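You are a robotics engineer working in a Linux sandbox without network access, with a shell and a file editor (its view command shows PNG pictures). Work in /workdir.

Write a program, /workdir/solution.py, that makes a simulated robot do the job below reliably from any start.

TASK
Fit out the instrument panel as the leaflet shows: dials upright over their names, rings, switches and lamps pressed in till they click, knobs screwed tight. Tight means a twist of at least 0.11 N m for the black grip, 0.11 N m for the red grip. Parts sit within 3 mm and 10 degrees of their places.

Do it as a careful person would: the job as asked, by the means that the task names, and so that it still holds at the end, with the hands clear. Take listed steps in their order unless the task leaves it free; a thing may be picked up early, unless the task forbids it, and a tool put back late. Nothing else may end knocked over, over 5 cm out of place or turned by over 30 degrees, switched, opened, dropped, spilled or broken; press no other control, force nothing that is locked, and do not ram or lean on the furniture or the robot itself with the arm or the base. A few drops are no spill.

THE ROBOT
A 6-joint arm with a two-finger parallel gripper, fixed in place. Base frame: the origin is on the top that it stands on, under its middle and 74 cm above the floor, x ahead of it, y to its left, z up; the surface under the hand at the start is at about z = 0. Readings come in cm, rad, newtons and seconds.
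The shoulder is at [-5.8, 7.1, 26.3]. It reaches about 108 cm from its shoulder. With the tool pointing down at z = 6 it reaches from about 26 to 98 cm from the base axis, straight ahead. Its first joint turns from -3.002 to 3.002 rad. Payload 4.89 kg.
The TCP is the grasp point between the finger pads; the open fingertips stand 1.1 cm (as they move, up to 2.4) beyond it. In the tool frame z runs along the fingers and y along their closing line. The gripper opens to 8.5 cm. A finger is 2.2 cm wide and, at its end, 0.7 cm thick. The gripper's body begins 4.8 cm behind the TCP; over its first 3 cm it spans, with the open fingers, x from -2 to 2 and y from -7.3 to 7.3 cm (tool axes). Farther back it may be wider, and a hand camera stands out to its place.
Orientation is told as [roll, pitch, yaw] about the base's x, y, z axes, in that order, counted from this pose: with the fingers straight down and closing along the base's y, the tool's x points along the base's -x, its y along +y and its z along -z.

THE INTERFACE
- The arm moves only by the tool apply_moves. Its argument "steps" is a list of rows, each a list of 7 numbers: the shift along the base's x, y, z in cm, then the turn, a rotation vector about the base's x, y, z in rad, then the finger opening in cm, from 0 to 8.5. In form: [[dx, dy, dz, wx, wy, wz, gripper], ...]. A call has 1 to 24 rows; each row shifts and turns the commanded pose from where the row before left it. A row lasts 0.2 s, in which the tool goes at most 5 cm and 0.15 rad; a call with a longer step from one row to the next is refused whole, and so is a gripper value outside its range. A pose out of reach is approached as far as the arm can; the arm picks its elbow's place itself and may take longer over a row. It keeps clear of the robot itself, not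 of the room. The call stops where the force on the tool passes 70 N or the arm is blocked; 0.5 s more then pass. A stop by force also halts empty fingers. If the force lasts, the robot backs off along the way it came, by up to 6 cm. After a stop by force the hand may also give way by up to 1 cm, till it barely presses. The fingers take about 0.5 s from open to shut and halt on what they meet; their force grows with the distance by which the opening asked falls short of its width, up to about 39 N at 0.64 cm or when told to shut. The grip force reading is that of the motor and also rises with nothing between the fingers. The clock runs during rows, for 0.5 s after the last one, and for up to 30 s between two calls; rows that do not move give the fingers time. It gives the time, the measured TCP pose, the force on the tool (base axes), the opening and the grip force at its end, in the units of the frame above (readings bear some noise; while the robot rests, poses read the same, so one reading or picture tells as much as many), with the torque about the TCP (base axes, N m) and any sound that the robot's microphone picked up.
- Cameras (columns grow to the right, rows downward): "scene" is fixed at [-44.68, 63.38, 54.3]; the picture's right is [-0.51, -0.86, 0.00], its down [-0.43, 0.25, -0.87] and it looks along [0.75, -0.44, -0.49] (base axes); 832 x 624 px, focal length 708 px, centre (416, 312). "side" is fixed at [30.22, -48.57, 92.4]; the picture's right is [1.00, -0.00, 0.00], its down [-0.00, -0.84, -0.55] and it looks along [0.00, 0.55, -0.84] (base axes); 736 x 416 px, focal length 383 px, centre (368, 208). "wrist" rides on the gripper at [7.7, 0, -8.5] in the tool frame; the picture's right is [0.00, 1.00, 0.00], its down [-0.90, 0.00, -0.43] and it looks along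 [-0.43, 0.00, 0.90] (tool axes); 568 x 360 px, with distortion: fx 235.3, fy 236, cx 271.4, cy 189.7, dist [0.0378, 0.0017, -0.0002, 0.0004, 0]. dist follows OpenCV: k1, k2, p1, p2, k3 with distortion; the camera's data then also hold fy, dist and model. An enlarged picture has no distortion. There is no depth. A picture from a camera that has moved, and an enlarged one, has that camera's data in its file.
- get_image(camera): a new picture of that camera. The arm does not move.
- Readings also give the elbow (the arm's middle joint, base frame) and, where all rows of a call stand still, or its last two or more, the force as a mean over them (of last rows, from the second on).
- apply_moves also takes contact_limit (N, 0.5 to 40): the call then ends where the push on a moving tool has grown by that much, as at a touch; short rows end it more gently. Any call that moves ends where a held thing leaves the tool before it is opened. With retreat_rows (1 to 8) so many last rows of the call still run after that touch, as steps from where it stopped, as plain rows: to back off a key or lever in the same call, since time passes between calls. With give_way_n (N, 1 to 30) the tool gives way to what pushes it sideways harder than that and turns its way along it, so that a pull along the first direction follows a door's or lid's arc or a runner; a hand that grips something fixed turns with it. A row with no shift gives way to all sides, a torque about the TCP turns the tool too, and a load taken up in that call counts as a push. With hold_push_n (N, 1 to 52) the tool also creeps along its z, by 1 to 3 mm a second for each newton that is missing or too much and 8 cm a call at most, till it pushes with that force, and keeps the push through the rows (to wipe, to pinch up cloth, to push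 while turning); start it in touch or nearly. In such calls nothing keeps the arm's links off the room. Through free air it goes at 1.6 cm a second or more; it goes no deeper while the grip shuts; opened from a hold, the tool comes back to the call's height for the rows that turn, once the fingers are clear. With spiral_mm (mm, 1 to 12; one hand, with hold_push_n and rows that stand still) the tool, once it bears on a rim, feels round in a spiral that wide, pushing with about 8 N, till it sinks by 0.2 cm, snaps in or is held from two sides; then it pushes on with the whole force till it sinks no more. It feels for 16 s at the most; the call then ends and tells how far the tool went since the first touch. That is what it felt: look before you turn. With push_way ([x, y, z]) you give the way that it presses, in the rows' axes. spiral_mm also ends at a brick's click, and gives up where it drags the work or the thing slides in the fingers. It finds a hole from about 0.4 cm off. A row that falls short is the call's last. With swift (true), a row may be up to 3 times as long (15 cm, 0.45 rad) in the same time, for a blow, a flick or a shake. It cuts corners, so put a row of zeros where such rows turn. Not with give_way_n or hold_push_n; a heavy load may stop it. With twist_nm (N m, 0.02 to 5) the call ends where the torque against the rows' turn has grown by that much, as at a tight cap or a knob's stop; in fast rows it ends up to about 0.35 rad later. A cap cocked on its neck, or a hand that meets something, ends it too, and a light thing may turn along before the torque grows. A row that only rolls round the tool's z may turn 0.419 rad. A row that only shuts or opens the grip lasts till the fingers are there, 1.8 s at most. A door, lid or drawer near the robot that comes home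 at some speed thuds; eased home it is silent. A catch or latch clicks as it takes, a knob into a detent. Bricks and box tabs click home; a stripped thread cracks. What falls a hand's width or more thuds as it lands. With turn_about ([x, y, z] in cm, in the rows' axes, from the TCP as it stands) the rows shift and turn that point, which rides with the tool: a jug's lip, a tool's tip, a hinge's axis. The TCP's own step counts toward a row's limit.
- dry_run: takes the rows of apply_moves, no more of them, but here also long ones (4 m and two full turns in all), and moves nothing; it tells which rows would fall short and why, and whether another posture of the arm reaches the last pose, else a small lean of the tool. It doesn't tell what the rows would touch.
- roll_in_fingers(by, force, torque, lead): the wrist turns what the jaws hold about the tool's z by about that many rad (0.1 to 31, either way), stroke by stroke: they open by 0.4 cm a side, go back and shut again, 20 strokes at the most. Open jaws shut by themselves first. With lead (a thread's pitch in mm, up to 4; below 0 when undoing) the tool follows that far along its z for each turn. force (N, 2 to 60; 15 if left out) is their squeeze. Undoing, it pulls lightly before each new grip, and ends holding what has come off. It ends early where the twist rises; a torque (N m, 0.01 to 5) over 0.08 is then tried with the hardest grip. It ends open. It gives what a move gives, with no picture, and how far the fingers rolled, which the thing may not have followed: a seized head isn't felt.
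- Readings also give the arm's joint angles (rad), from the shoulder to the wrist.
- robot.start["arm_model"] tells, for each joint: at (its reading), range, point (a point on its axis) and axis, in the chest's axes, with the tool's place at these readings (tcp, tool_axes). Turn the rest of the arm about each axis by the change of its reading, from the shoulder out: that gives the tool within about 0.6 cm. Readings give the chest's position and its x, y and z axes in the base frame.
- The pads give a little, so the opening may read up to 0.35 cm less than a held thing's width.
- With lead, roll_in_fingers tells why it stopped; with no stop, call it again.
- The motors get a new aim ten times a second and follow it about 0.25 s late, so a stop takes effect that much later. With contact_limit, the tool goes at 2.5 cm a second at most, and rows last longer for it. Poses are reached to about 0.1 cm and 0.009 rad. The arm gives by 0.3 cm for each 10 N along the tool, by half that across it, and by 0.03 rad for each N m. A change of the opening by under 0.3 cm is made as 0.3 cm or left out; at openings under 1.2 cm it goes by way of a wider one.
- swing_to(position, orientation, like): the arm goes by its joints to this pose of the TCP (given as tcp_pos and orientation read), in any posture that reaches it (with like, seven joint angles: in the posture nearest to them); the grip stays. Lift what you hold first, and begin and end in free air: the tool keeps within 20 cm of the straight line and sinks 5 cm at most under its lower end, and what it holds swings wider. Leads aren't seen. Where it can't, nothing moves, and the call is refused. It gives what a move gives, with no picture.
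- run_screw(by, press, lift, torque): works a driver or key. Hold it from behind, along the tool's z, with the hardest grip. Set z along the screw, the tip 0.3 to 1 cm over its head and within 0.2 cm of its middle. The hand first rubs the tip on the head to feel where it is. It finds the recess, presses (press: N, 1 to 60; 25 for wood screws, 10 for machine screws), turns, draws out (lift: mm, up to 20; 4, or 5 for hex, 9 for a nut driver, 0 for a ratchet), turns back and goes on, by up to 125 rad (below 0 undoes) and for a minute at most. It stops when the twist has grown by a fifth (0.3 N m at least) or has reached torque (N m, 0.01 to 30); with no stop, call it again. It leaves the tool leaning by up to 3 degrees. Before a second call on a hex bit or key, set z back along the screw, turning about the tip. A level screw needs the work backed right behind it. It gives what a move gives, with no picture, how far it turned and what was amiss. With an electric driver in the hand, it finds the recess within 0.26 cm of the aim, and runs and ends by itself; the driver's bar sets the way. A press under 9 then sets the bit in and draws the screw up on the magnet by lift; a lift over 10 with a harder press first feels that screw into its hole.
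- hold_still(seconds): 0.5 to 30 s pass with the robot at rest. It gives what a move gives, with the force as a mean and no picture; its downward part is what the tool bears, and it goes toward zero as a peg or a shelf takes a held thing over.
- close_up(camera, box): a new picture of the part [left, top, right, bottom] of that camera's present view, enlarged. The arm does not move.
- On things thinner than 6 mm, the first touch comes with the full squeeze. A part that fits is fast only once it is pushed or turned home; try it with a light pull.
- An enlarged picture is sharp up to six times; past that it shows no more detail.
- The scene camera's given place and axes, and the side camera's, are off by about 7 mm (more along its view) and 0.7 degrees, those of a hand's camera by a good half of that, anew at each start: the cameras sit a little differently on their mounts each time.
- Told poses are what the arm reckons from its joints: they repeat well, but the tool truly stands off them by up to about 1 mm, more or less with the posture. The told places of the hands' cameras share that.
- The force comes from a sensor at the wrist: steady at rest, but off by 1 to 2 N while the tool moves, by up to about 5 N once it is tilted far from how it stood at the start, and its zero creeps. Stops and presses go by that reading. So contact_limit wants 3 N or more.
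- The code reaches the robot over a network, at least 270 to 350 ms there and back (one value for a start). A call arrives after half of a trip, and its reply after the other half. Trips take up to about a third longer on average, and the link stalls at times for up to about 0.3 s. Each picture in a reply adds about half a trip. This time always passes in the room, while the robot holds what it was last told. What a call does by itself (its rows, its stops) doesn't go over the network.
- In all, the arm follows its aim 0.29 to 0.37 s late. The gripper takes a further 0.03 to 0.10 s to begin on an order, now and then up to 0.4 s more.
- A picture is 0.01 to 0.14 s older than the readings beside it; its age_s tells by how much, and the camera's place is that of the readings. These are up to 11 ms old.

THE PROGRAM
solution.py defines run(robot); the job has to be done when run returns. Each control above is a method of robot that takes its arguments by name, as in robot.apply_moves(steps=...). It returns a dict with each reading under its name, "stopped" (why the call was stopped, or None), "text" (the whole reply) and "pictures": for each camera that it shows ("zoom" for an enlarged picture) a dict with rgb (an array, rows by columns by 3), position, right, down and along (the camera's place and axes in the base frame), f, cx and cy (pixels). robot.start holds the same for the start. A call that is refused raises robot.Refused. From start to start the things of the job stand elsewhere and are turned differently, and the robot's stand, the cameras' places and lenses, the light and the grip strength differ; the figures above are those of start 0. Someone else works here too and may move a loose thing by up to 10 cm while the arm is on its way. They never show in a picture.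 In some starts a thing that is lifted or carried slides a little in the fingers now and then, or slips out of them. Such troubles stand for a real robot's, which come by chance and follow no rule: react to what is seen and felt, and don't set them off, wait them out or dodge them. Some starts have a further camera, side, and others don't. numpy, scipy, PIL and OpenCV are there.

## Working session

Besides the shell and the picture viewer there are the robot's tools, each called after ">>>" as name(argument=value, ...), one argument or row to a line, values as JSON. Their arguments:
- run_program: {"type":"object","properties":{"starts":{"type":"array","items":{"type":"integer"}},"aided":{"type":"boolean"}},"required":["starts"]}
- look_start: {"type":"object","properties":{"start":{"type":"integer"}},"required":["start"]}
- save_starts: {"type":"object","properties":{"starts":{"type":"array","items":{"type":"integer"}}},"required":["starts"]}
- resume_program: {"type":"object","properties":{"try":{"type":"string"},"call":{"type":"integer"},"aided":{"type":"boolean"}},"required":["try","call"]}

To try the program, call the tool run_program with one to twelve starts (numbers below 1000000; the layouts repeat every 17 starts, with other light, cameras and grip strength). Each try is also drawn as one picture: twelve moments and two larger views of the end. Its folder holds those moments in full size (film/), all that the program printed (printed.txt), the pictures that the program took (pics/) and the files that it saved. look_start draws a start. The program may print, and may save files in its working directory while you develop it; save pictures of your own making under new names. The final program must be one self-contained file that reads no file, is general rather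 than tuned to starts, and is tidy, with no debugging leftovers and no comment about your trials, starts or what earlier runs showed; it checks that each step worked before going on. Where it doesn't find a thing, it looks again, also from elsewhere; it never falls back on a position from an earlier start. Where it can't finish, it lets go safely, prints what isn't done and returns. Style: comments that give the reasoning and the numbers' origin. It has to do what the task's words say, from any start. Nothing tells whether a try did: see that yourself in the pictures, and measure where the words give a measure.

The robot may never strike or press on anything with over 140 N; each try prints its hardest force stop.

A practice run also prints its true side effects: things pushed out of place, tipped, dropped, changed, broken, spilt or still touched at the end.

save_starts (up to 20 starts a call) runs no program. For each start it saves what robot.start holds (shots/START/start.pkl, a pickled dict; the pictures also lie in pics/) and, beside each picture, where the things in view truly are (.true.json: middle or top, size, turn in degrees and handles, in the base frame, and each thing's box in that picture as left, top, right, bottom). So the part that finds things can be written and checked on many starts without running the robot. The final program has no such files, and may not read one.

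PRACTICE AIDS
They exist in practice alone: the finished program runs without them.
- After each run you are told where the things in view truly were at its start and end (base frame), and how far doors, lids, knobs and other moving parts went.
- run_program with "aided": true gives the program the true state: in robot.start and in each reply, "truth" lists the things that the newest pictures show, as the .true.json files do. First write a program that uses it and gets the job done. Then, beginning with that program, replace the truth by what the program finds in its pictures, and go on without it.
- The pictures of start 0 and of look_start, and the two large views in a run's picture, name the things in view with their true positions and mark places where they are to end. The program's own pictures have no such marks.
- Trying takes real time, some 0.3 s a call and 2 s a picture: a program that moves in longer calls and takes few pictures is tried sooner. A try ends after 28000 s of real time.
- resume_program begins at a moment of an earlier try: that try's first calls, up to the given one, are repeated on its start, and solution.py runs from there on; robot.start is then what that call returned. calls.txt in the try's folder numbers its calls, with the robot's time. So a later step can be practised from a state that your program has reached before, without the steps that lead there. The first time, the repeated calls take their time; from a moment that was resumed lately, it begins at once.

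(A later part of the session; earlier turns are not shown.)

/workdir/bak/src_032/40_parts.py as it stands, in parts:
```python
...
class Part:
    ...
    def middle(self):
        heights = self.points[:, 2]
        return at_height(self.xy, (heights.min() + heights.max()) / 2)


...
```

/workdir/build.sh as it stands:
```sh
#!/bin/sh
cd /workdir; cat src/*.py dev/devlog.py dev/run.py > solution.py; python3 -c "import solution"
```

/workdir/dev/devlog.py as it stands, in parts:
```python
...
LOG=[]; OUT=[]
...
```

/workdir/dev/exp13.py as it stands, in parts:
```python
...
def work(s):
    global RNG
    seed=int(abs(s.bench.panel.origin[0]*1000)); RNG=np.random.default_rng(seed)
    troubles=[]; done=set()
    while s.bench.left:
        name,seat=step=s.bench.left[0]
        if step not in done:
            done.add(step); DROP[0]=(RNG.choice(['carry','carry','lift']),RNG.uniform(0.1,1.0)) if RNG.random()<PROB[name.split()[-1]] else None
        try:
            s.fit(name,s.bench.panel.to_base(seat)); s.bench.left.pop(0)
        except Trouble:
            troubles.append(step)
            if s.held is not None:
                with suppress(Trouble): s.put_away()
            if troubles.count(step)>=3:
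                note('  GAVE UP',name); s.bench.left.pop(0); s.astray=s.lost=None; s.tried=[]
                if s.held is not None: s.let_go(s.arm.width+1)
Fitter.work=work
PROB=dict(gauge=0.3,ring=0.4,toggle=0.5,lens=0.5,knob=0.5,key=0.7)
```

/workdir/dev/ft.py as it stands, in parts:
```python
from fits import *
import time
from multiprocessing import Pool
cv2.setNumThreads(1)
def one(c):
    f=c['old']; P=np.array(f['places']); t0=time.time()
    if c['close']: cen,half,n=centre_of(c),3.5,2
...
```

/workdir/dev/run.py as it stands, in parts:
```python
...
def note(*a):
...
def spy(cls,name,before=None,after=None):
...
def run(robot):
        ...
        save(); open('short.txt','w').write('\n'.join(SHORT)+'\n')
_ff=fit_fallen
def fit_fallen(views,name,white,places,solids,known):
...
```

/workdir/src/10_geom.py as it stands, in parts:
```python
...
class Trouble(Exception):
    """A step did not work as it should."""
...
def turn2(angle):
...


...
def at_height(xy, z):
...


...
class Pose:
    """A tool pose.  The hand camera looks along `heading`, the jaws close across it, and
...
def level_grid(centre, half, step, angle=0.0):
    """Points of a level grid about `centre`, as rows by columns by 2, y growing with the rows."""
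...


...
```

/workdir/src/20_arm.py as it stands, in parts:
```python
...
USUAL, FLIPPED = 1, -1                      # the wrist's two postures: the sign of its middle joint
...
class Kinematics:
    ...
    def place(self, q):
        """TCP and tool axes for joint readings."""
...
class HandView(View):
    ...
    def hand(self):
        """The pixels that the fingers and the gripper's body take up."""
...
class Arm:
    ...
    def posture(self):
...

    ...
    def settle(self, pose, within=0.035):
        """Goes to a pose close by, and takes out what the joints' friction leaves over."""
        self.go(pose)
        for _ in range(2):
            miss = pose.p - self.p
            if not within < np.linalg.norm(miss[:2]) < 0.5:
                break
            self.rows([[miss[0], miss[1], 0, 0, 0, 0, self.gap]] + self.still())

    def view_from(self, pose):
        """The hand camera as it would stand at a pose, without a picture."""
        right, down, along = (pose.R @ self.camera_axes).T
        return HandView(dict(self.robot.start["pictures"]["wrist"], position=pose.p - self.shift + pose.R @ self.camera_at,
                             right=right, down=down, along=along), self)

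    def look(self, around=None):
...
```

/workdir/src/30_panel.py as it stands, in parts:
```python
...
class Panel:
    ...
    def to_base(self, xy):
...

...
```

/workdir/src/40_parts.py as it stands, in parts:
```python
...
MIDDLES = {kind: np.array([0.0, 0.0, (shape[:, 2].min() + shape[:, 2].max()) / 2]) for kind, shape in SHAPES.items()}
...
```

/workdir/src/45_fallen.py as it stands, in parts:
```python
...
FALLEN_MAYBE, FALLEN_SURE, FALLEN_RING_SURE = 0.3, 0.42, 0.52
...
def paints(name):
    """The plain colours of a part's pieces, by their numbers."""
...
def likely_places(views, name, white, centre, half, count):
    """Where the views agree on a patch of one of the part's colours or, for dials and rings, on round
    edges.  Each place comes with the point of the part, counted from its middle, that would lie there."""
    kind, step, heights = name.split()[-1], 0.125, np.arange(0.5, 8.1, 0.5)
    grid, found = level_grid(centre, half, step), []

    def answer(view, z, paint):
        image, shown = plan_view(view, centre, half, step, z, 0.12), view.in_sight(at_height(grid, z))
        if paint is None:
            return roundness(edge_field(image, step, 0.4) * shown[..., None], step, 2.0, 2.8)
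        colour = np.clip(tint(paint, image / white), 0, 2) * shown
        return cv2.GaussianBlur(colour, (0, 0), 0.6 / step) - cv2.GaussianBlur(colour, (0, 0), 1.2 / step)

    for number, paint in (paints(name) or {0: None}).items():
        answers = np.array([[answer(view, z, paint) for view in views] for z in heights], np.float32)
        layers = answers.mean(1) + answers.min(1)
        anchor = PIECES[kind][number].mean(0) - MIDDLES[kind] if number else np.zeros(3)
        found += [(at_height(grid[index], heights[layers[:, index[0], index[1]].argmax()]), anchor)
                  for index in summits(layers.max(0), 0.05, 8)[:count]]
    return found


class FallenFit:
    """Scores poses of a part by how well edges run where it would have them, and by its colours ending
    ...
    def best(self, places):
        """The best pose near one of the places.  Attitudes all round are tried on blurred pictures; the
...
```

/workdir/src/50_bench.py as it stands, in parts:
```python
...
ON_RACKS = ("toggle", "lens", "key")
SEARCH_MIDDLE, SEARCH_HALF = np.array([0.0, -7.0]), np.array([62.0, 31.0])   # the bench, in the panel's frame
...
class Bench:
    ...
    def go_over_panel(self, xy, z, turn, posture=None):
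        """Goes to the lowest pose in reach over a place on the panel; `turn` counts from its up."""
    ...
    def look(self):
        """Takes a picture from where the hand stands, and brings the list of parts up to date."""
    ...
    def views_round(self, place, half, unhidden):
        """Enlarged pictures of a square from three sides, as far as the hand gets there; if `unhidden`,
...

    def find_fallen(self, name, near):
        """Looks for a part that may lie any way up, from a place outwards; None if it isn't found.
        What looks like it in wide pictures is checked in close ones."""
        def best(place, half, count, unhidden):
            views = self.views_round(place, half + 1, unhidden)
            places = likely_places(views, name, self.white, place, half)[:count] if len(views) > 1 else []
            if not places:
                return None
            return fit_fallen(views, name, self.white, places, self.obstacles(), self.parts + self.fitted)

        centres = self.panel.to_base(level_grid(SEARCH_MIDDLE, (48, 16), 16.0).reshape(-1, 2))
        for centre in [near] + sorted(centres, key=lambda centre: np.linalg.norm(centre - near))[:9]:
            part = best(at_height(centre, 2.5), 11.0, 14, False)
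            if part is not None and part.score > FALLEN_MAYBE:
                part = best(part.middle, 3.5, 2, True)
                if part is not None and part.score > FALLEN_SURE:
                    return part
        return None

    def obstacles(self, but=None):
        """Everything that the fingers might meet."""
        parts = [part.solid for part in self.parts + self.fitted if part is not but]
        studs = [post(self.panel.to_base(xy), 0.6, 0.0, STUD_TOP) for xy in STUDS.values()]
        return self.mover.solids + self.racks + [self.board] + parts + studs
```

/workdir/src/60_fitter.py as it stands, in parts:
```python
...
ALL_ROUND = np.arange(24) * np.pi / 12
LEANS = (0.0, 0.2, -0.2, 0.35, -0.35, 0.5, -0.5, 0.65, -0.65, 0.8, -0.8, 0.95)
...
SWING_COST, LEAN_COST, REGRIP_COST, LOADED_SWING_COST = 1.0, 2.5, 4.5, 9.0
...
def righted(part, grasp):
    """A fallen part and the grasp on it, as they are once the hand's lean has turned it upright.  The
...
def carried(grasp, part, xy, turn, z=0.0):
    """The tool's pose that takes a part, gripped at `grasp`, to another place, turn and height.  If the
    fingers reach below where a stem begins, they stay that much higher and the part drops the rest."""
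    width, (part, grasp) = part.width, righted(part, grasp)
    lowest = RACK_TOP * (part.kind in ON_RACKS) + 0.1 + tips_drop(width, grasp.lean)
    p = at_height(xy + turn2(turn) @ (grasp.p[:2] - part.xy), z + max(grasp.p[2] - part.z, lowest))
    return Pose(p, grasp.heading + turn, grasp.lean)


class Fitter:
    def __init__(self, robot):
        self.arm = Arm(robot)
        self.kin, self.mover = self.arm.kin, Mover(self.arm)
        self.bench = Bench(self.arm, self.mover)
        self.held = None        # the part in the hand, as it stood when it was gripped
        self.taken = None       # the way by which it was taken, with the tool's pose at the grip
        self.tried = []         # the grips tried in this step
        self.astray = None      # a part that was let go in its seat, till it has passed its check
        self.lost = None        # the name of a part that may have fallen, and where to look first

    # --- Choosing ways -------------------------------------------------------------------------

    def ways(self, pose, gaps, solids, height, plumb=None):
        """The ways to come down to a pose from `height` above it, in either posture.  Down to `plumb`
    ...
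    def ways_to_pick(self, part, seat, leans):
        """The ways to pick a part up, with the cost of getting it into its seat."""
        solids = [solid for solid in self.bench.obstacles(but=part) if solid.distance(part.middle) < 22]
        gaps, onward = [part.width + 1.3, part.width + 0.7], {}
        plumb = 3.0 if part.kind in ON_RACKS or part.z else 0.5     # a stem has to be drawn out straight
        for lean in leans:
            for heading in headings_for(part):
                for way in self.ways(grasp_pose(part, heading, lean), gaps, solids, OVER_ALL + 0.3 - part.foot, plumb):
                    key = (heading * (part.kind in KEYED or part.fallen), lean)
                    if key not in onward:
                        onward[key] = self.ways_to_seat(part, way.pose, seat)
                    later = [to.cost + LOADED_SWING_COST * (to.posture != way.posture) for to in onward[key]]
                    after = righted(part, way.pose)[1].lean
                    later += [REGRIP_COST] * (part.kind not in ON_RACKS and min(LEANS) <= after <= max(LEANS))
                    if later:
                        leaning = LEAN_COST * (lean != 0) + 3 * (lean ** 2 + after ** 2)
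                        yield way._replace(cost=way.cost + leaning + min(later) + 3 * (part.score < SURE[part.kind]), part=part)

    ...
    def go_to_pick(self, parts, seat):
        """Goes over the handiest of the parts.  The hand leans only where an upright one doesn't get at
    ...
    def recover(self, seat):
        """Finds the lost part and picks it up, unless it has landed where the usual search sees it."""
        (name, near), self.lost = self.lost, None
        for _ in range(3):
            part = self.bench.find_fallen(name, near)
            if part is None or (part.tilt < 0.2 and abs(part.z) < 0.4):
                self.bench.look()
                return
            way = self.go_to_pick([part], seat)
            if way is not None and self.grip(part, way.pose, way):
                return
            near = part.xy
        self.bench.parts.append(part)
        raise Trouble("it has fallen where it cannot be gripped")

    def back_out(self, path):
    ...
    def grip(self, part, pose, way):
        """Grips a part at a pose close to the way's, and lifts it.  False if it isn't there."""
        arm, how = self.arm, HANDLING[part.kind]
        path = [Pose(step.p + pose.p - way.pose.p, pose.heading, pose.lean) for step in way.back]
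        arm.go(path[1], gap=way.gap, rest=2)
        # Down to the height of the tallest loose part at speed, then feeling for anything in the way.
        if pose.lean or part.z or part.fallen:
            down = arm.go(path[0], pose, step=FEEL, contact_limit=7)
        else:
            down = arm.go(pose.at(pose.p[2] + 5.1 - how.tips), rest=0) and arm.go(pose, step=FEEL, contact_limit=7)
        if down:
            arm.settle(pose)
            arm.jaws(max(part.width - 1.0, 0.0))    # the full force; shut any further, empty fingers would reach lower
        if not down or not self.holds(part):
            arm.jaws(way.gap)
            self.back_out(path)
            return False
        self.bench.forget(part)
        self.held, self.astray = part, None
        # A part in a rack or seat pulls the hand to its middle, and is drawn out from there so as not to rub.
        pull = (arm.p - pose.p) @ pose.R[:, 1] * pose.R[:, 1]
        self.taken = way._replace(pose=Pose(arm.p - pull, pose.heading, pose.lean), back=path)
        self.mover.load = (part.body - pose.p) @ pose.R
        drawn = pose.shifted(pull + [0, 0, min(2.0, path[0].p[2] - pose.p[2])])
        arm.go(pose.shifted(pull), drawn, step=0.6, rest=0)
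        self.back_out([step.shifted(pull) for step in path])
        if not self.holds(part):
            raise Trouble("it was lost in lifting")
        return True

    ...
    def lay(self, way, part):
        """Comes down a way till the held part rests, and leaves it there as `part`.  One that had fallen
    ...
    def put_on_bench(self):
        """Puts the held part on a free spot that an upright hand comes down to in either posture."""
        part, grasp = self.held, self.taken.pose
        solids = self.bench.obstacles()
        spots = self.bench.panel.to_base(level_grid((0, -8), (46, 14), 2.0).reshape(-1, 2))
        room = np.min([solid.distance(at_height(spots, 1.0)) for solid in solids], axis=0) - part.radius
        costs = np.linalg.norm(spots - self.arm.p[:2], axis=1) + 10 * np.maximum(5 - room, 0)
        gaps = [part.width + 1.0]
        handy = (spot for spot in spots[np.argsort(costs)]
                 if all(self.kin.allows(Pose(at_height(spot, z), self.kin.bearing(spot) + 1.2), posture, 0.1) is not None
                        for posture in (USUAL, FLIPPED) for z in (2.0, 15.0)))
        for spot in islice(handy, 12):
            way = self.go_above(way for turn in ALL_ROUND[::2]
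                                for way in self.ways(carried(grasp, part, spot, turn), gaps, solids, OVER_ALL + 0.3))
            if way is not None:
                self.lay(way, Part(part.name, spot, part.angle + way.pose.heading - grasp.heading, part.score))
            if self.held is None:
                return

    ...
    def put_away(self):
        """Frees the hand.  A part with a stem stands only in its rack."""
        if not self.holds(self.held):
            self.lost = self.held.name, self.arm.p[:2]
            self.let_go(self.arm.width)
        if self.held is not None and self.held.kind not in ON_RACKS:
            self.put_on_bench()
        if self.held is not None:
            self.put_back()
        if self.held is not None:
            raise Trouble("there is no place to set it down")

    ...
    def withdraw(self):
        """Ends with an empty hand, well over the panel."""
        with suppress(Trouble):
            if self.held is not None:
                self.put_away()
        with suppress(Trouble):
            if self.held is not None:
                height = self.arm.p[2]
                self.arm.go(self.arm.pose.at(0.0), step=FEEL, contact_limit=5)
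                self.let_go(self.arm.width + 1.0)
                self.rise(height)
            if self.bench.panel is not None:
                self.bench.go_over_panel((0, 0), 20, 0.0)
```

```bash
cd /workdir/dev; OMP_NUM_THREADS=1 OPENBLAS_NUM_THREADS=1 timeout 570 python3 ft.py gauge,lens,knob,key "c['close'] or c['old']['score']>0.3" | cut -c1-150
```

```text
34:1 0 fuel ga w old 0.60 d 0.0 new [35.6 26.3  5.7] t2 0.60 [35.7, 26.2, 5.7] t0 err 0.2 15s
34:1 1 fuel ga C old 0.60 d 0.1 new [35.5 26.3  5.8] t5 0.59 [35.7, 26.2, 5.7] t0 err 0.2 11s
34:1 2 fuel ga w old 0.69 d 0.0 new [25.6 36.   1.8] t2 0.69 [25.6, 36.0, 1.7] t0 err 0.1 13s
34:1 3 fuel ga C old 0.67 d 0.0 new [25.5 36.1  1.7] t1 0.67 [25.6, 36.0, 1.7] t0 err 0.1 5s
34:1 4 horizon w old 0.72 d 0.0 new [34.1 39.7  1.8] t2 0.72 [34.1, 39.6, 1.7] t0 err 0.1 20s
34:1 5 horizon C old 0.68 d 0.0 new [34.1 39.7  1.7] t0 0.69 [34.1, 39.6, 1.7] t0 err 0.1 5s
34:1 65 red len w old 0.55 d 0.0 new [ 37.1 -12.4   0.9] t94 0.55 [37.8, -12.8, 1.0] t95 err 0.8 14s
34:1 66 red len C old 0.67 d 0.0 new [ 37.1 -12.4   0.9] t95 0.67 [37.8, -12.8, 1.0] t95 err 0.8 5s
34:7 0 fuel ga w old 0.63 d 0.0 new [25.1 35.2  1.7] t1 0.64 [25.1, 35.2, 1.7] t0 err 0.1 12s
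34:7 1 fuel ga C old 0.59 d 0.2 new [25.1 35.1  1.8] t4 0.56 [25.1, 35.2, 1.7] t0 err 0.2 5s
34:7 2 speed g w old 0.60 d 0.0 new [11.1 37.1  1.8] t177 0.60 [11.1, 37.3, 1.7] t180 err 0.2 12s
34:7 3 speed g C old 0.43 d 0.0 new [11.  37.2  1.7] t179 0.46 [11.1, 37.3, 1.7] t180 err 0.1 4s
34:7 4 speed g w old 0.52 d 0.0 new [-1.2 43.1  2.3] t80 0.53 [-1.1, 43.1, 2.3] t79 err 0.1 11s
34:7 5 speed g C old 0.57 d 0.0 new [-1.2 43.1  2.3] t81 0.56 [-1.1, 43.1, 2.3] t79 err 0.1 4s
34:7 6 speed g w old 0.68 d 0.0 new [-4.6 46.3  1.8] t2 0.68 [-4.6, 46.3, 1.7] t0 err 0.1 13s
34:7 7 speed g C old 0.66 d 0.0 new [-4.7 46.3  1.7] t1 0.66 [-4.6, 46.3, 1.7] t0 err 0.1 5s
34:7 8 engine  w old 0.58 d 0.0 new [35.3 11.9  5.6] t180 0.58 [35.3, 11.9, 5.7] t180 err 0.1 19s
34:7 9 engine  C old 0.57 d 0.0 new [35.3 11.9  5.6] t180 0.57 [35.3, 11.9, 5.7] t180 err 0.1 13s
34:7 10 engine  w old 0.53 d 0.0 new [ 32.9 -17.7   2.3] t80 0.53 [32.9, -17.7, 2.3] t79 err 0.1 21s
34:7 11 engine  C old 0.54 d 0.0 new [ 32.9 -17.7   2.3] t80 0.53 [32.9, -17.7, 2.3] t79 err 0.0 5s
34:7 12 engine  w old 0.52 d 0.1 new [ 33.4 -16.9   2.3] t79 0.53 [33.3, -16.9, 2.2] t79 err 0.2 12s
34:7 13 engine  C old 0.54 d 0.0 new [ 33.3 -16.9   2.3] t79 0.55 [33.3, -16.9, 2.2] t79 err 0.1 5s
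34:7 14 engine  w old 0.69 d 0.0 new [ 33.6 -17.2   1.7] t1 0.69 [33.6, -17.2, 1.7] t0 err 0.1 15s
34:7 15 engine  C old 0.65 d 0.0 new [ 33.6 -17.2   1.7] t0 0.66 [33.6, -17.2, 1.7] t0 err 0.0 5s
34:7 32 red len w old 0.58 d 0.0 new [53.9 10.3  0.9] t91 0.58 [54.3, 9.6, 1.0] t95 err 0.8 17s
34:7 33 red len C old 0.67 d 0.0 new [53.9 10.3  0.9] t97 0.67 [54.3, 9.6, 1.0] t95 err 0.8 5s
34:7 34 red len w old 0.57 d 0.0 new [54.  10.3  0.9] t96 0.57 [54.3, 9.6, 1.0] t95 err 0.8 12s
34:7 35 red len C old 0.67 d 0.0 new [54.  10.3  0.9] t97 0.67 [54.3, 9.6, 1.0] t95 err 0.8 6s
34:7 36 red len w old 0.56 d 0.0 new [54.  10.3  0.9] t95 0.56 [54.3, 9.6, 1.0] t95 err 0.8 10s
34:7 37 red len C old 0.67 d 0.0 new [54.  10.3  0.9] t96 0.68 [54.3, 9.6, 1.0] t95 err 0.8 5s
34:7 38 green l w old 0.53 d 0.1 new [50.2  6.   1. ] t89 0.53 [51.0, 6.0, 1.0] t95 err 0.8 15s
34:7 39 green l C old 0.66 d 0.0 new [50.2  6.   0.9] t95 0.66 [51.0, 6.0, 1.0] t95 err 0.8 6s
34:7 40 starter w old 0.63 d 0.0 new [60.5  1.   3.2] t4 0.63 [60.5, 1.0, 2.6] t0 err 0.6 20s
34:7 41 starter C old 0.78 d 0.0 new [60.5  1.   3.3] t2 0.78 [60.5, 1.0, 2.6] t0 err 0.7 9s
34:13 0 fuel ga w old 0.55 d 0.1 new [33.8 23.3  4.8] t28 0.54 [33.7, 23.4, 4.9] t28 err 0.1 15s
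34:13 1 fuel ga C old 0.59 d 0.0 new [33.7 23.5  4.8] t31 0.58 [33.7, 23.4, 4.9] t28 err 0.1 4s
34:13 2 fuel ga w old 0.68 d 0.1 new [31.4 36.   1.7] t0 0.68 [31.4, 36.0, 1.7] t0 err 0.0 10s
34:13 3 fuel ga C old 0.65 d 0.0 new [31.4 36.   1.7] t1 0.65 [31.4, 36.0, 1.7] t0 err 0.0 5s
34:13 4 altitud w old 0.59 d 0.0 new [31.8 17.4  6.2] t79 0.59 [31.8, 17.5, 6.3] t79 err 0.1 14s
34:13 5 altitud C old 0.60 d 0.0 new [31.7 17.4  6.2] t79 0.59 [31.8, 17.5, 6.3] t79 err 0.2 5s
34:13 6 altitud w old 0.71 d 0.0 new [17.3 28.   1.8] t2 0.70 [17.3, 28.0, 1.7] t0 err 0.1 12s
34:13 7 altitud C old 0.68 d 0.1 new [17.3 27.9  1.7] t0 0.70 [17.3, 28.0, 1.7] t0 err 0.1 4s
34:13 33 red len w old 0.35 d 0.0 new [44.6  2.   0.9] t94 0.34  14s
34:13 34 red len C old 0.44 d 0.0 new [44.5  2.   0.9] t91 0.45  9s
34:13 36 red len w old 0.30 d 0.0 new [44.4  1.9  1. ] t89 0.30  20s
34:13 37 red len C old 0.45 d 0.0 new [44.5  2.   1. ] t89 0.45  5s
34:13 39 red len w old 0.31 d 0.0 new [44.4  1.9  0.9] t90 0.31  10s
34:13 40 red len C old 0.45 d 0.0 new [44.5  2.   1. ] t89 0.46  5s
34:13 41 green l w old 0.53 d 0.0 new [44.5 -9.3  0.9] t97 0.53  14s
34:13 42 green l C old 0.57 d 0.0 new [44.6 -9.3  0.9] t94 0.57  5s
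34:13 43 green l w old 0.52 d 0.0 new [44.6 -9.3  0.9] t95 0.52  11s
34:13 44 green l C old 0.60 d 0.0 new [44.6 -9.3  0.9] t96 0.60  5s
34:13 45 green l w old 0.52 d 0.0 new [44.6 -9.3  0.9] t95 0.52  13s
34:13 46 green l C old 0.58 d 0.0 new [44.7 -9.3  0.9] t96 0.59  5s
34:13 47 red kno w old 0.72 d 0.1 new [44.3 54.4  1. ] t3 0.72  4s
34:13 48 red kno C old 0.74 d 0.0 new [44.3 54.5  1. ] t2 0.74  3s
34:13 49 starter w old 0.67 d 0.0 new [ 43.5 -22.1   3.3] t2 0.67  14s
34:13 50 starter C old 0.79 d 0.0 new [ 43.5 -22.1   3.3] t1 0.79  4s
35:7007 0 engine  w old 0.68 d 0.0 new [ 92.2 -11.5   1.7] t1 0.67 [92.1, -11.4, 1.7] t0 err 0.1 8s
35:7007 1 engine  C old 0.67 d 0.0 new [ 92.2 -11.4   1.7] t1 0.67 [92.1, -11.4, 1.7] t0 err 0.1 4s
35:7007 2 black k w old 0.73 d 0.0 new [ 14.6 -31.4   1. ] t1 0.73  10s
35:7007 3 black k C old 0.71 d 0.0 new [ 14.6 -31.4   1. ] t1 0.71  3s
35:7007 4 starter w old 0.66 d 0.0 new [ 23.  -38.6   3.2] t2 0.66 [23.0, -38.5, 2.6] t0 err 0.6 24s
35:7007 5 starter C old 0.77 d 0.0 new [ 23.  -38.6   3.2] t1 0.77 [23.0, -38.5, 2.6] t0 err 0.7 9s
```

```bash
cd /workdir; python3 - <<'EOF'
def sub(f,a,b):
    s=open(f).read(); assert s.count(a)==1,(f,a,s.count(a)); open(f,'w').write(s.replace(a,b))
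s=open('src/50_bench.py').read()
a=s.index('    def find_fallen'); b=s.index('    def obstacles')
s=s[:a]+'''    def find_fallen(self, name, near):
        """Looks for a part that may lie any way up, from a place outwards; None if it isn't found.
        What looks like it in wide pictures is checked in close ones."""
        def fit(views, places):
            if len(views) < 2 or not places:
                return None
            return FallenFit(views, name, self.white, self.obstacles(), self.parts + self.fitted).best(places)

        centres = self.panel.to_base(level_grid(SEARCH_MIDDLE, (48, 16), 16.0).reshape(-1, 2))
        checked = []
        for centre in [near] + sorted(centres, key=lambda centre: np.linalg.norm(centre - near))[:9]:
            wide = self.views_round(at_height(centre, 2.5), 12.0, False)
            places = likely_places(wide, name, self.white, centre, 11.0, 12)
            for _ in range(3):
                part = fit(wide, [place for place in places if all(np.linalg.norm(place[0][:2] - xy) > 2.5 for xy in checked)])
                if part is None or part.score < FALLEN_MAYBE:
                    break
                checked.append(part.xy)
                close = self.views_round(part.middle, 4.5, True)
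                part = fit(close, [(part.middle, np.zeros(3))] + likely_places(close, name, self.white, part.xy, 3.5, 2))
                if part is not None and part.score > (FALLEN_RING_SURE if part.kind == "ring" else FALLEN_SURE):
                    return part
        return None

'''+s[b:]
open('src/50_bench.py','w').write(s)
sub('src/45_fallen.py','''    for number, paint in (paints(name) or {0: None}).items():
        answers''','''    for number, paint in (paints(name) or {0: None}).items() if views else ():
        answers''')
F='src/60_fitter.py'
sub(F,'''    return Pose(p, grasp.heading + turn, grasp.lean)


class Fitter''','''    return Pose(p, grasp.heading + turn, grasp.lean)


def stands_up(part, grasp):
    """Whether the hand can stand a part on the bench: it has no stem, and the lean stays within bounds."""
    return part.kind not in ON_RACKS and min(LEANS) <= righted(part, grasp)[1].lean <= max(LEANS)


def on_bench(grasp, part, xy, turn):
    """The tool's pose that puts a part on the bench: upright if it can, else as it lay."""
    if stands_up(part, grasp):
        return carried(grasp, part, xy, turn)
    p = at_height(xy + turn2(turn) @ (grasp.p[:2] - part.xy), grasp.p[2] - part.foot)
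    return Pose(p, grasp.heading + turn, grasp.lean)


class Fitter''')
sub(F,'''                    after = righted(part, way.pose)[1].lean
                    later += [REGRIP_COST] * (part.kind not in ON_RACKS and min(LEANS) <= after <= max(LEANS))
                    if later:
                        leaning = LEAN_COST * (lean != 0) + 3 * (lean ** 2 + after ** 2)
''','''                    if stands_up(part, way.pose):
                        later.append(REGRIP_COST)
                    elif part.fallen:       # it can at least be moved to where the hand has room to lean
                        later.append(3 * REGRIP_COST)
                    if later:
                        leaning = LEAN_COST * (lean != 0) + 3 * (lean ** 2 + righted(part, way.pose)[1].lean ** 2)
''')
sub(F,'''        (name, near), self.lost = self.lost, None
        for _ in range(3):
            part = self.bench.find_fallen(name, near)
            if part is None or (part.tilt < 0.2 and abs(part.z) < 0.4):
                self.bench.look()
                return
            way = self.go_to_pick([part], seat)
            if way is not None and self.grip(part, way.pose, way):
                return
            near = part.xy
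        self.bench.parts.append(part)
        raise Trouble("it has fallen where it cannot be gripped")
''','''        for _ in range(2):
            part = self.bench.find_fallen(*self.lost)
            if part is None or (part.tilt < 0.2 and abs(part.z) < 0.4):
                self.lost = None
                self.bench.look()
                return
            self.lost = part.name, part.xy
            way = self.go_to_pick([part], seat)
            if way is not None and self.grip(part, way.pose, way):
                return
        raise Trouble("it has fallen where it cannot be gripped")
''')
sub(F,"        self.held, self.astray = part, None\n","        self.held, self.astray, self.lost = part, None, None\n")
sub(F,'''        """Puts the held part on a free spot that an upright hand comes down to in either posture."""''',
'''        """Puts the held part on a free spot that an upright hand comes down to in either posture.  One
        that had fallen gets room for a leaning hand."""''')
sub(F,"10 * np.maximum(5 - room, 0)","10 * np.maximum((12 if part.fallen else 5) - room, 0)")
sub(F,"self.ways(carried(grasp, part, spot, turn), gaps","self.ways(on_bench(grasp, part, spot, turn), gaps")
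sub(F,'''        if self.held is not None and self.held.kind not in ON_RACKS:
            self.put_on_bench()''','''        if self.held is not None and (self.held.kind not in ON_RACKS or self.held.fallen):
            self.put_on_bench()''')
sub(F,'''            if self.bench.panel is not None:
                self.bench.go_over_panel((0, 0), 20, 0.0)''','''            for posture in (self.arm.posture, USUAL) if self.bench.panel is not None else ():
                if any(self.bench.go_over_panel((0, 0), 20, turn, posture) for turn in ALL_ROUND[::3]):
                    break''')
s=open('dev/run.py').read()
a=s.index('_ff=fit_fallen'); 
s=s[:a]+'''_fb=FallenFit.best
def _best(s,places):
    p=_fb(s,places); ids=[next(i for i,l in enumerate(LOG) if l['pic']['rgb'] is v.rgb) for v in s.views]; name=s.name
    T=[t for i in ids for t in (LOG[i]['truth'] or []) if t['name']==name and np.linalg.norm(np.array(t['centre'])-p.middle)<3]
    note('  fallen',name,ids[0],len(ids),len(places),p.middle.round(1),'tilt %.0f score %.2f'%(np.degrees(p.tilt),p.score),'true',T and (T[0]['centre'],T[0]['tilt']))
    EXTRA.setdefault('fits',[]).append(dict(name=name,ids=ids,places=[q for q,_ in places],solids=[(x.normals,x.offsets) for x in s.solids],known=[(name,m[:2],0,m[2]-MIDDLES[s.kind][2]) for m in s.taken],middle=p.middle,R=p.R,score=p.score))
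    return p
FallenFit.best=_best
spy(Fitter,'recover')
'''
open('dev/run.py','w').write(s)
EOF
grep -n "self.lost" src/60_fitter.py; ./build.sh; cd dev; timeout 500 python3 fake.py 1,9 2>&1 | tail -3
```

```text
110:        self.lost = None        # the name of a part that may have fallen, and where to look first
213:                self.lost = name, self.bench.panel.origin if near is None else near
241:            part = self.bench.find_fallen(*self.lost)
243:                self.lost = None
246:            self.lost = part.name, part.xy
275:        self.held, self.astray, self.lost = part, None, None
348:                self.lost = part.name, part.xy
393:            self.lost = self.held.name, self.arm.p[:2]
472:            self.lost = part.name, part.xy
497:            self.astray, self.lost = None, (self.astray.name, seat)
504:            if self.held is None and self.lost is not None:
1 8s swings 5 t 602 g(0.2) sw gF(0.5) gF(0.1) gF(0.1) gF(0.2) rF(0.1) rF(0.1) rF(0.2) rF(0.2) rF~-0.35(3.5) tF~0.20(3.9) sw t~0.20(5.1) t~0.20(3.7) l(0.1) sw lF(0.5) kF(0.1) sw k(4.8) DOWN sw kF(0.5) kF(0.1)
9 10s swings 3 t 574 g(0.2) g~0.50(4.1) sw gF(0.6) gF(0.1) gF(0.1) rF(0.1) rF(0.1) rF(0.2) rF(0.1) rF(0.1) sw t~0.20(4.1) t~0.20(4.4) t~0.20(3.5) l(0.1) l(0.1) k(4.6) DOWN sw kF(0.5) kF(0.1) kF(0.3)
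```

```bash
cd /workdir; python3 - <<'EOF'
s=open('dev/exp13.py').read()
s=s.replace("if RNG.random()<PROB[name.split()[-1]] else None","if 'truth' in s.arm.robot.start and RNG.random()<PROB[name.split()[-1]] else None")
s=s.replace("PROB=dict(gauge=0.3,ring=0.4,toggle=0.5,lens=0.5,knob=0.5,key=0.7)","PROB=dict(gauge=0.15,ring=0.35,toggle=0.5,lens=0.6,knob=0.7,key=0.8)")
open('dev/exp13.py','w').write(s)
EOF
cat src/*.py dev/devlog.py dev/run.py dev/exp13.py > solution.py; python3 -c "import solution"
```

```text
(no output)
```

>>> run_program(
  starts=[0,3,4,10,14],
  aided=true,
)

```text
start 0: the program ran to its end; ended at 2560 s after 1110 calls; force stops 1, the hardest at 83 N; side effects: none; picture: runs/037_start0/film.png
truly, at the start (base frame, cm): fuel gauge middle [17.8, 33.2, 1.7], turned -15.0 degrees; speed gauge middle [6.8, 28.2, 1.7], turned -63.0 degrees; horizon gauge middle [7.6, 44.9, 1.7], turned -54.0 degrees; altitude gauge middle [-6.5, 31.5, 1.7], turned 14.0 degrees; engine gauge middle [0.2, 38.3, 1.7], turned -49.0 degrees; starter key middle [60.5, 1.0, 2.6], turned -45.0 degrees; bezel ring middle [29.4, -10.7, 0.8], turned -30.0 degrees; bezel ring middle [46.8, -11.3, 0.8], turned -19.0 degrees; bezel ring middle [52.5, -21.3, 0.8], turned -76.0 degrees; bezel ring middle [47.0, 1.6, 0.8], turned -44.0 degrees; bezel ring middle [54.9, -5.8, 0.8], turned -30.0 degrees; toggle middle [12.0, 49.5, 2.6], turned -45.0 degrees; toggle middle [15.2, 46.3, 2.6], turned -45.0 degrees; toggle middle [18.4, 43.1, 2.6], turned -45.0 degrees; red lens middle [63.6, -2.1, 2.4], turned -45.0 degrees; green lens middle [57.3, 4.2, 2.4], turned -45.0 degrees
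truly, at the end (base frame, cm): fuel gauge middle [21.3, 26.4, 3.5], turned -44.0 degrees; speed gauge middle [29.5, 26.4, 3.5], turned -45.0 degrees; horizon gauge middle [35.8, 21.7, 3.5], turned -45.0 degrees; altitude gauge middle [40.5, 15.4, 3.5], turned -45.0 degrees; engine gauge middle [40.6, 7.1, 3.5], turned -45.0 degrees; starter key middle [30.8, 16.6, 4.9], turned -45.0 degrees; bezel ring middle [40.6, 7.1, 4.8], turned 0.0 degrees; bezel ring middle [35.9, 21.7, 4.8], turned 71.0 degrees; bezel ring middle [40.5, 15.3, 4.8], turned 14.0 degrees; bezel ring middle [21.2, 26.4, 4.8], turned -44.0 degrees; bezel ring middle [29.5, 26.4, 4.8], turned 45.0 degrees; toggle middle [30.4, 9.9, 4.5], turned -45.0 degrees; toggle middle [27.2, 13.1, 4.5], turned -45.0 degrees; toggle middle [1.1, 32.1, 0.9], turned -68.0 degrees; red lens middle [27.6, 19.8, 4.3], turned -60.0 degrees; green lens middle [57.2, 0.3, 0.9], turned -163.0 degrees
The panel is fitted out.

start 3: the program ran to its end; ended at 2238 s after 952 calls; force stops 0; side effects: none; picture: runs/037_start3/film.png
truly, at the start (base frame, cm): fuel gauge middle [76.3, -28.9, 1.7], turned -153.0 degrees; speed gauge middle [77.0, -11.8, 1.7], turned 164.0 degrees; horizon gauge middle [85.3, -29.4, 1.7], turned 155.0 degrees; altitude gauge middle [98.4, -18.5, 1.7], turned -101.0 degrees; engine gauge middle [89.6, -11.5, 1.7], turned 170.0 degrees; starter key middle [23.0, -38.5, 2.6], turned 180.0 degrees; bezel ring middle [42.2, -8.5, 0.8], turned 145.0 degrees; bezel ring middle [25.2, -10.0, 0.8], turned -148.0 degrees; bezel ring middle [24.8, -20.5, 0.8], turned -143.0 degrees; bezel ring middle [31.0, -30.2, 0.8], turned -175.0 degrees; bezel ring middle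 [18.0, -30.9, 0.8], turned 159.0 degrees; toggle middle [91.5, -38.5, 2.6], turned 180.0 degrees; toggle middle [87.0, -38.5, 2.6], turned 180.0 degrees; toggle middle [82.5, -38.5, 2.6], turned 180.0 degrees; red lens middle [18.5, -38.5, 2.4], turned 180.0 degrees; green lens middle [27.5, -38.5, 2.4], turned 180.0 degrees
truly, at the end (base frame, cm): fuel gauge middle [68.7, -28.8, 3.5], turned 180.0 degrees; speed gauge middle [62.8, -34.6, 3.5], turned -180.0 degrees; horizon gauge middle [55.0, -35.7, 3.5], turned 179.0 degrees; altitude gauge middle [47.2, -34.5, 3.5], turned -179.0 degrees; engine gauge middle [41.3, -28.7, 3.5], turned -180.0 degrees; starter key middle [30.5, -35.9, 1.2], turned 84.0 degrees; bezel ring middle [62.8, -34.5, 4.8], turned 116.0 degrees; bezel ring middle [41.3, -28.7, 4.8], turned -178.0 degrees; bezel ring middle [47.2, -34.5, 4.8], turned -99.0 degrees; bezel ring middle [68.7, -28.7, 4.8], turned -100.0 degrees; bezel ring middle [55.0, -35.7, 4.8], turned -157.0 degrees; toggle middle [50.5, -23.5, 4.5], turned 0.0 degrees; toggle middle [55.0, -23.5, 4.5], turned 180.0 degrees; toggle middle [66.2, -25.1, 4.9], turned 163.0 degrees; red lens middle [59.5, -28.5, 4.3], turned 74.0 degrees; green lens middle [50.5, -28.5, 4.3], turned -135.0 degrees
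The panel is fitted out.

start 4: the program ran to its end; ended at 2440 s after 1044 calls; force stops 0; side effects: none; picture: runs/037_start4/film.png
truly, at the start (base frame, cm): fuel gauge middle [40.7, 28.3, 1.7], turned -62.0 degrees; speed gauge middle [32.0, 35.2, 1.7], turned -160.0 degrees; horizon gauge middle [33.6, 46.3, 1.7], turned -88.0 degrees; altitude gauge middle [25.4, 53.2, 1.7], turned -13.0 degrees; engine gauge middle [15.7, 42.0, 1.7], turned -115.0 degrees; starter key middle [43.5, -22.0, 2.6], turned -90.0 degrees; bezel ring middle [22.3, -12.5, 0.8], turned -72.0 degrees; bezel ring middle [17.7, -22.5, 0.8], turned -86.0 degrees; bezel ring middle [19.3, -34.6, 0.8], turned -91.0 degrees; bezel ring middle [35.6, -14.6, 0.8], turned -106.0 degrees; bezel ring middle [27.1, -21.5, 0.8], turned -68.0 degrees; toggle middle [43.5, 46.5, 2.6], turned -90.0 degrees; toggle middle [43.5, 42.0, 2.6], turned -90.0 degrees; toggle middle [43.5, 37.5, 2.6], turned -90.0 degrees; red lens middle [43.5, -26.5, 2.4], turned -90.0 degrees; green lens middle [43.5, -17.5, 2.4], turned -90.0 degrees
truly, at the end (base frame, cm): fuel gauge middle [33.8, 23.7, 3.5], turned -89.0 degrees; speed gauge middle [39.6, 17.8, 3.5], turned -90.0 degrees; horizon gauge middle [40.7, 9.9, 3.5], turned -90.0 degrees; altitude gauge middle [39.5, 2.2, 3.5], turned -90.0 degrees; engine gauge middle [33.7, -3.7, 3.5], turned -90.0 degrees; starter key middle [33.5, 10.0, 4.9], turned -90.0 degrees; bezel ring middle [39.5, 2.2, 4.8], turned 6.0 degrees; bezel ring middle [33.7, -3.7, 4.8], turned -86.0 degrees; bezel ring middle [40.7, 10.0, 4.8], turned -1.0 degrees; bezel ring middle [33.7, 23.7, 4.8], turned 0.0 degrees; bezel ring middle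 [39.5, 17.8, 4.8], turned -59.0 degrees; toggle middle [28.5, 14.5, 4.5], turned -90.0 degrees; toggle middle [28.5, 10.0, 4.5], turned -90.0 degrees; toggle middle [28.5, 5.5, 4.5], turned 90.0 degrees; red lens middle [33.5, 14.5, 4.3], turned 177.0 degrees; green lens middle [35.9, -0.6, 4.9], turned 57.0 degrees
The panel is fitted out.

start 10: the program ran to its end; ended at 2672 s after 1129 calls; force stops 0; side effects: none; picture: runs/037_start10/film.png
truly, at the start (base frame, cm): fuel gauge middle [34.6, 73.5, 1.7], turned -68.0 degrees; speed gauge middle [26.7, 75.4, 1.7], turned -93.0 degrees; horizon gauge middle [33.2, 83.2, 1.7], turned -96.0 degrees; altitude gauge middle [26.3, 91.8, 1.7], turned -61.0 degrees; engine gauge middle [15.1, 80.9, 1.7], turned -136.0 degrees; starter key middle [43.5, 18.0, 2.6], turned -90.0 degrees; bezel ring middle [17.9, 25.6, 0.8], turned -111.0 degrees; bezel ring middle [19.8, 15.7, 0.8], turned -109.0 degrees; bezel ring middle [34.4, 5.8, 0.8], turned -91.0 degrees; bezel ring middle [31.8, 24.0, 0.8], turned -63.0 degrees; bezel ring middle [35.6, 14.6, 0.8], turned -86.0 degrees; toggle middle [43.5, 86.5, 2.6], turned -90.0 degrees; toggle middle [43.5, 82.0, 2.6], turned -90.0 degrees; toggle middle [43.5, 77.5, 2.6], turned -90.0 degrees; red lens middle [43.5, 13.5, 2.4], turned -90.0 degrees; green lens middle [43.5, 22.5, 2.4], turned -90.0 degrees
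truly, at the end (base frame, cm): fuel gauge middle [33.7, 63.8, 3.5], turned -89.0 degrees; speed gauge middle [39.5, 57.8, 3.5], turned -90.0 degrees; horizon gauge middle [40.7, 50.0, 3.5], turned -90.0 degrees; altitude gauge middle [39.5, 42.2, 3.5], turned -90.0 degrees; engine gauge middle [33.7, 36.3, 3.5], turned -87.0 degrees; starter key middle [33.5, 50.0, 4.9], turned -91.0 degrees; bezel ring middle [39.5, 42.2, 4.8], turned -141.0 degrees; bezel ring middle [33.7, 36.3, 4.8], turned -49.0 degrees; bezel ring middle [40.7, 50.0, 4.8], turned -62.0 degrees; bezel ring middle [33.7, 63.7, 4.8], turned -78.0 degrees; bezel ring middle [39.5, 57.8, 4.8], turned -26.0 degrees; toggle middle [28.5, 45.5, 4.5], turned -90.0 degrees; toggle middle [28.5, 50.0, 4.5], turned -90.0 degrees; toggle middle [28.5, 54.5, 4.5], turned -90.0 degrees; red lens middle [33.5, 54.5, 4.3], turned -60.0 degrees; green lens middle [33.5, 45.5, 4.3], turned -30.0 degrees
The panel is fitted out.

start 14: the program ran to its end; ended at 2385 s after 1009 calls; force stops 0; side effects: none; picture: runs/037_start14/film.png
truly, at the start (base frame, cm): fuel gauge middle [36.1, 49.9, 1.7], turned -67.0 degrees; speed gauge middle [14.2, 52.0, 1.7], turned -120.0 degrees; horizon gauge middle [22.2, 54.3, 1.7], turned -106.0 degrees; altitude gauge middle [35.5, 64.8, 1.7], turned -50.0 degrees; engine gauge middle [26.6, 63.5, 1.7], turned -123.0 degrees; starter key middle [43.5, -2.0, 2.6], turned -90.0 degrees; bezel ring middle [22.7, 8.0, 0.8], turned -71.0 degrees; bezel ring middle [17.4, -5.6, 0.8], turned -81.0 degrees; bezel ring middle [33.3, -18.1, 0.8], turned -91.0 degrees; bezel ring middle [36.7, 5.3, 0.8], turned -87.0 degrees; bezel ring middle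 [27.4, -5.0, 0.8], turned -81.0 degrees; toggle middle [43.5, 66.5, 2.6], turned -90.0 degrees; toggle middle [43.5, 62.0, 2.6], turned -90.0 degrees; toggle middle [43.5, 57.5, 2.6], turned -90.0 degrees; red lens middle [43.5, -6.5, 2.4], turned -90.0 degrees; green lens middle [43.5, 2.5, 2.4], turned -90.0 degrees
truly, at the end (base frame, cm): fuel gauge middle [33.7, 43.7, 3.5], turned -90.0 degrees; speed gauge middle [39.5, 37.9, 3.5], turned -90.0 degrees; horizon gauge middle [40.7, 30.1, 3.5], turned -90.0 degrees; altitude gauge middle [39.5, 22.3, 3.5], turned -89.0 degrees; engine gauge middle [33.7, 16.4, 3.5], turned -90.0 degrees; starter key middle [33.5, 30.0, 4.9], turned -90.0 degrees; bezel ring middle [39.5, 22.2, 4.8], turned -26.0 degrees; bezel ring middle [33.7, 16.3, 4.8], turned 10.0 degrees; bezel ring middle [39.5, 37.8, 4.8], turned 29.0 degrees; bezel ring middle [33.7, 43.7, 4.8], turned -71.0 degrees; bezel ring middle [40.7, 30.0, 4.8], turned -78.0 degrees; toggle middle [28.5, 34.5, 4.5], turned -90.0 degrees; toggle middle [28.5, 25.5, 4.5], turned -89.0 degrees; toggle middle [28.5, 30.0, 4.5], turned -90.0 degrees; red lens middle [33.5, 34.5, 4.3], turned 3.0 degrees; green lens middle [33.5, 25.5, 4.3], turned -45.0 degrees
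The panel is fitted out.
```

```bash
cd /workdir; cat src/*.py > solution.py; for s in 0 3 4 10 14; do echo "== $s"; awk '/^[a-z]/{step=$0} /DROP/{print "   " step " " $0} /GAVE UP|!! fit/{print}' runs/037_start$s/short.txt | grep -v "fit dropped\|lost in lifting" | cut -c1-110 | uniq; done
```

```text
== 0
   fuel gauge 105.1 1 #54   DROP at [17.8 33.3 13.7]
   speed gauge 226.3 1 #117   DROP at [14.5 27.6 13.6]
   toggle 798.9 -1 #436   DROP at [24.3 16.5 13.1]
  !! fit it did not go into its seat
  GAVE UP toggle
   green lens 1385.5 1 #681   DROP at [34.  13.5 13.3]
  !! fit it has fallen where it cannot be gripped
  GAVE UP green lens
   black knob 1708.5 1 #816   DROP at [25.6 15.7 11.6]
  !! fit it has fallen where it cannot be gripped
  GAVE UP black knob
   red knob 2104.3 1 #959   DROP at [17.7 27.  11.8]
   starter key 2420.8 1 #1041   DROP at [30.9 16.7 10.4]
== 3
   fuel gauge 99.8 1 #54   DROP at [ 76.2 -29.   13.7]
   bezel ring 467.6 1 #270   DROP at [ 17.9 -30.9  11.5]
   toggle 711.4 -1 #407   DROP at [ 59.5 -23.5   9.5]
  !! fit it has fallen where it cannot be gripped
  GAVE UP toggle
   toggle 1095.4 1 #541   DROP at [ 91.4 -38.4  13.5]
   red lens 1227.3 1 #602   DROP at [ 59.6 -28.5   9.8]
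   black knob 1409.4 1 #701   DROP at [ 15.2 -30.5  12.1]
   red knob 1726.3 1 #787   DROP at [ 69.2 -19.   12.2]
   starter key 1983.7 1 #852   DROP at [ 37.3 -34.1  13.8]
  !! fit it has fallen where it cannot be gripped
  GAVE UP starter key
== 4
   bezel ring 414.2 -1 #231   DROP at [34.6  2.2 11.4]
   bezel ring 729.8 1 #386   DROP at [39.6  2.2 11.2]
   toggle 1208.1 -1 #622   DROP at [37.  23.3 13.3]
   red lens 1368.7 1 #686   DROP at [ 39.8 -11.6  13.3]
   green lens 1515.0 -1 #760   DROP at [33.5  5.6  9.7]
  !! fit it has fallen where it cannot be gripped
  GAVE UP green lens
   red knob 1987.5 1 #888   DROP at [40.1 51.  11.8]
   starter key 2303.9 -1 #976   DROP at [ 43.5 -22.   13.9]
== 10
   horizon gauge 181.9 1 #96   DROP at [33.  83.2 13.6]
   altitude gauge 298.6 1 #157   DROP at [33.3 65.  13.7]
   bezel ring 607.5 1 #312   DROP at [34.4  5.9 11.8]
   bezel ring 808.9 1 #410   DROP at [25.  23.4 11.4]
   black knob 1274.7 1 #651   DROP at [28.  60.4 11. ]
  !! fit it was not found
  GAVE UP black knob
   starter key 2516.5 1 #1062   DROP at [33.4 50.  10.5]
== 14
   horizon gauge 206.3 1 #108   DROP at [22.2 54.3 13.7]
   bezel ring 407.9 1 #220   DROP at [33.7 43.8  9.1]
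   bezel ring 701.9 1 #362   DROP at [33.4 10.7 11.7]
   toggle 1057.5 1 #542   DROP at [43.5 57.5 13.3]
   toggle 1206.0 1 #610   DROP at [28.5 25.6  9.6]
   red lens 1367.7 1 #676   DROP at [33.5 34.5  9.8]
   red knob 1784.1 1 #803   DROP at [29.4 25.9 11.6]
   starter key 2258.9 1 #945   DROP at [43.5 -1.9 13.9]
```

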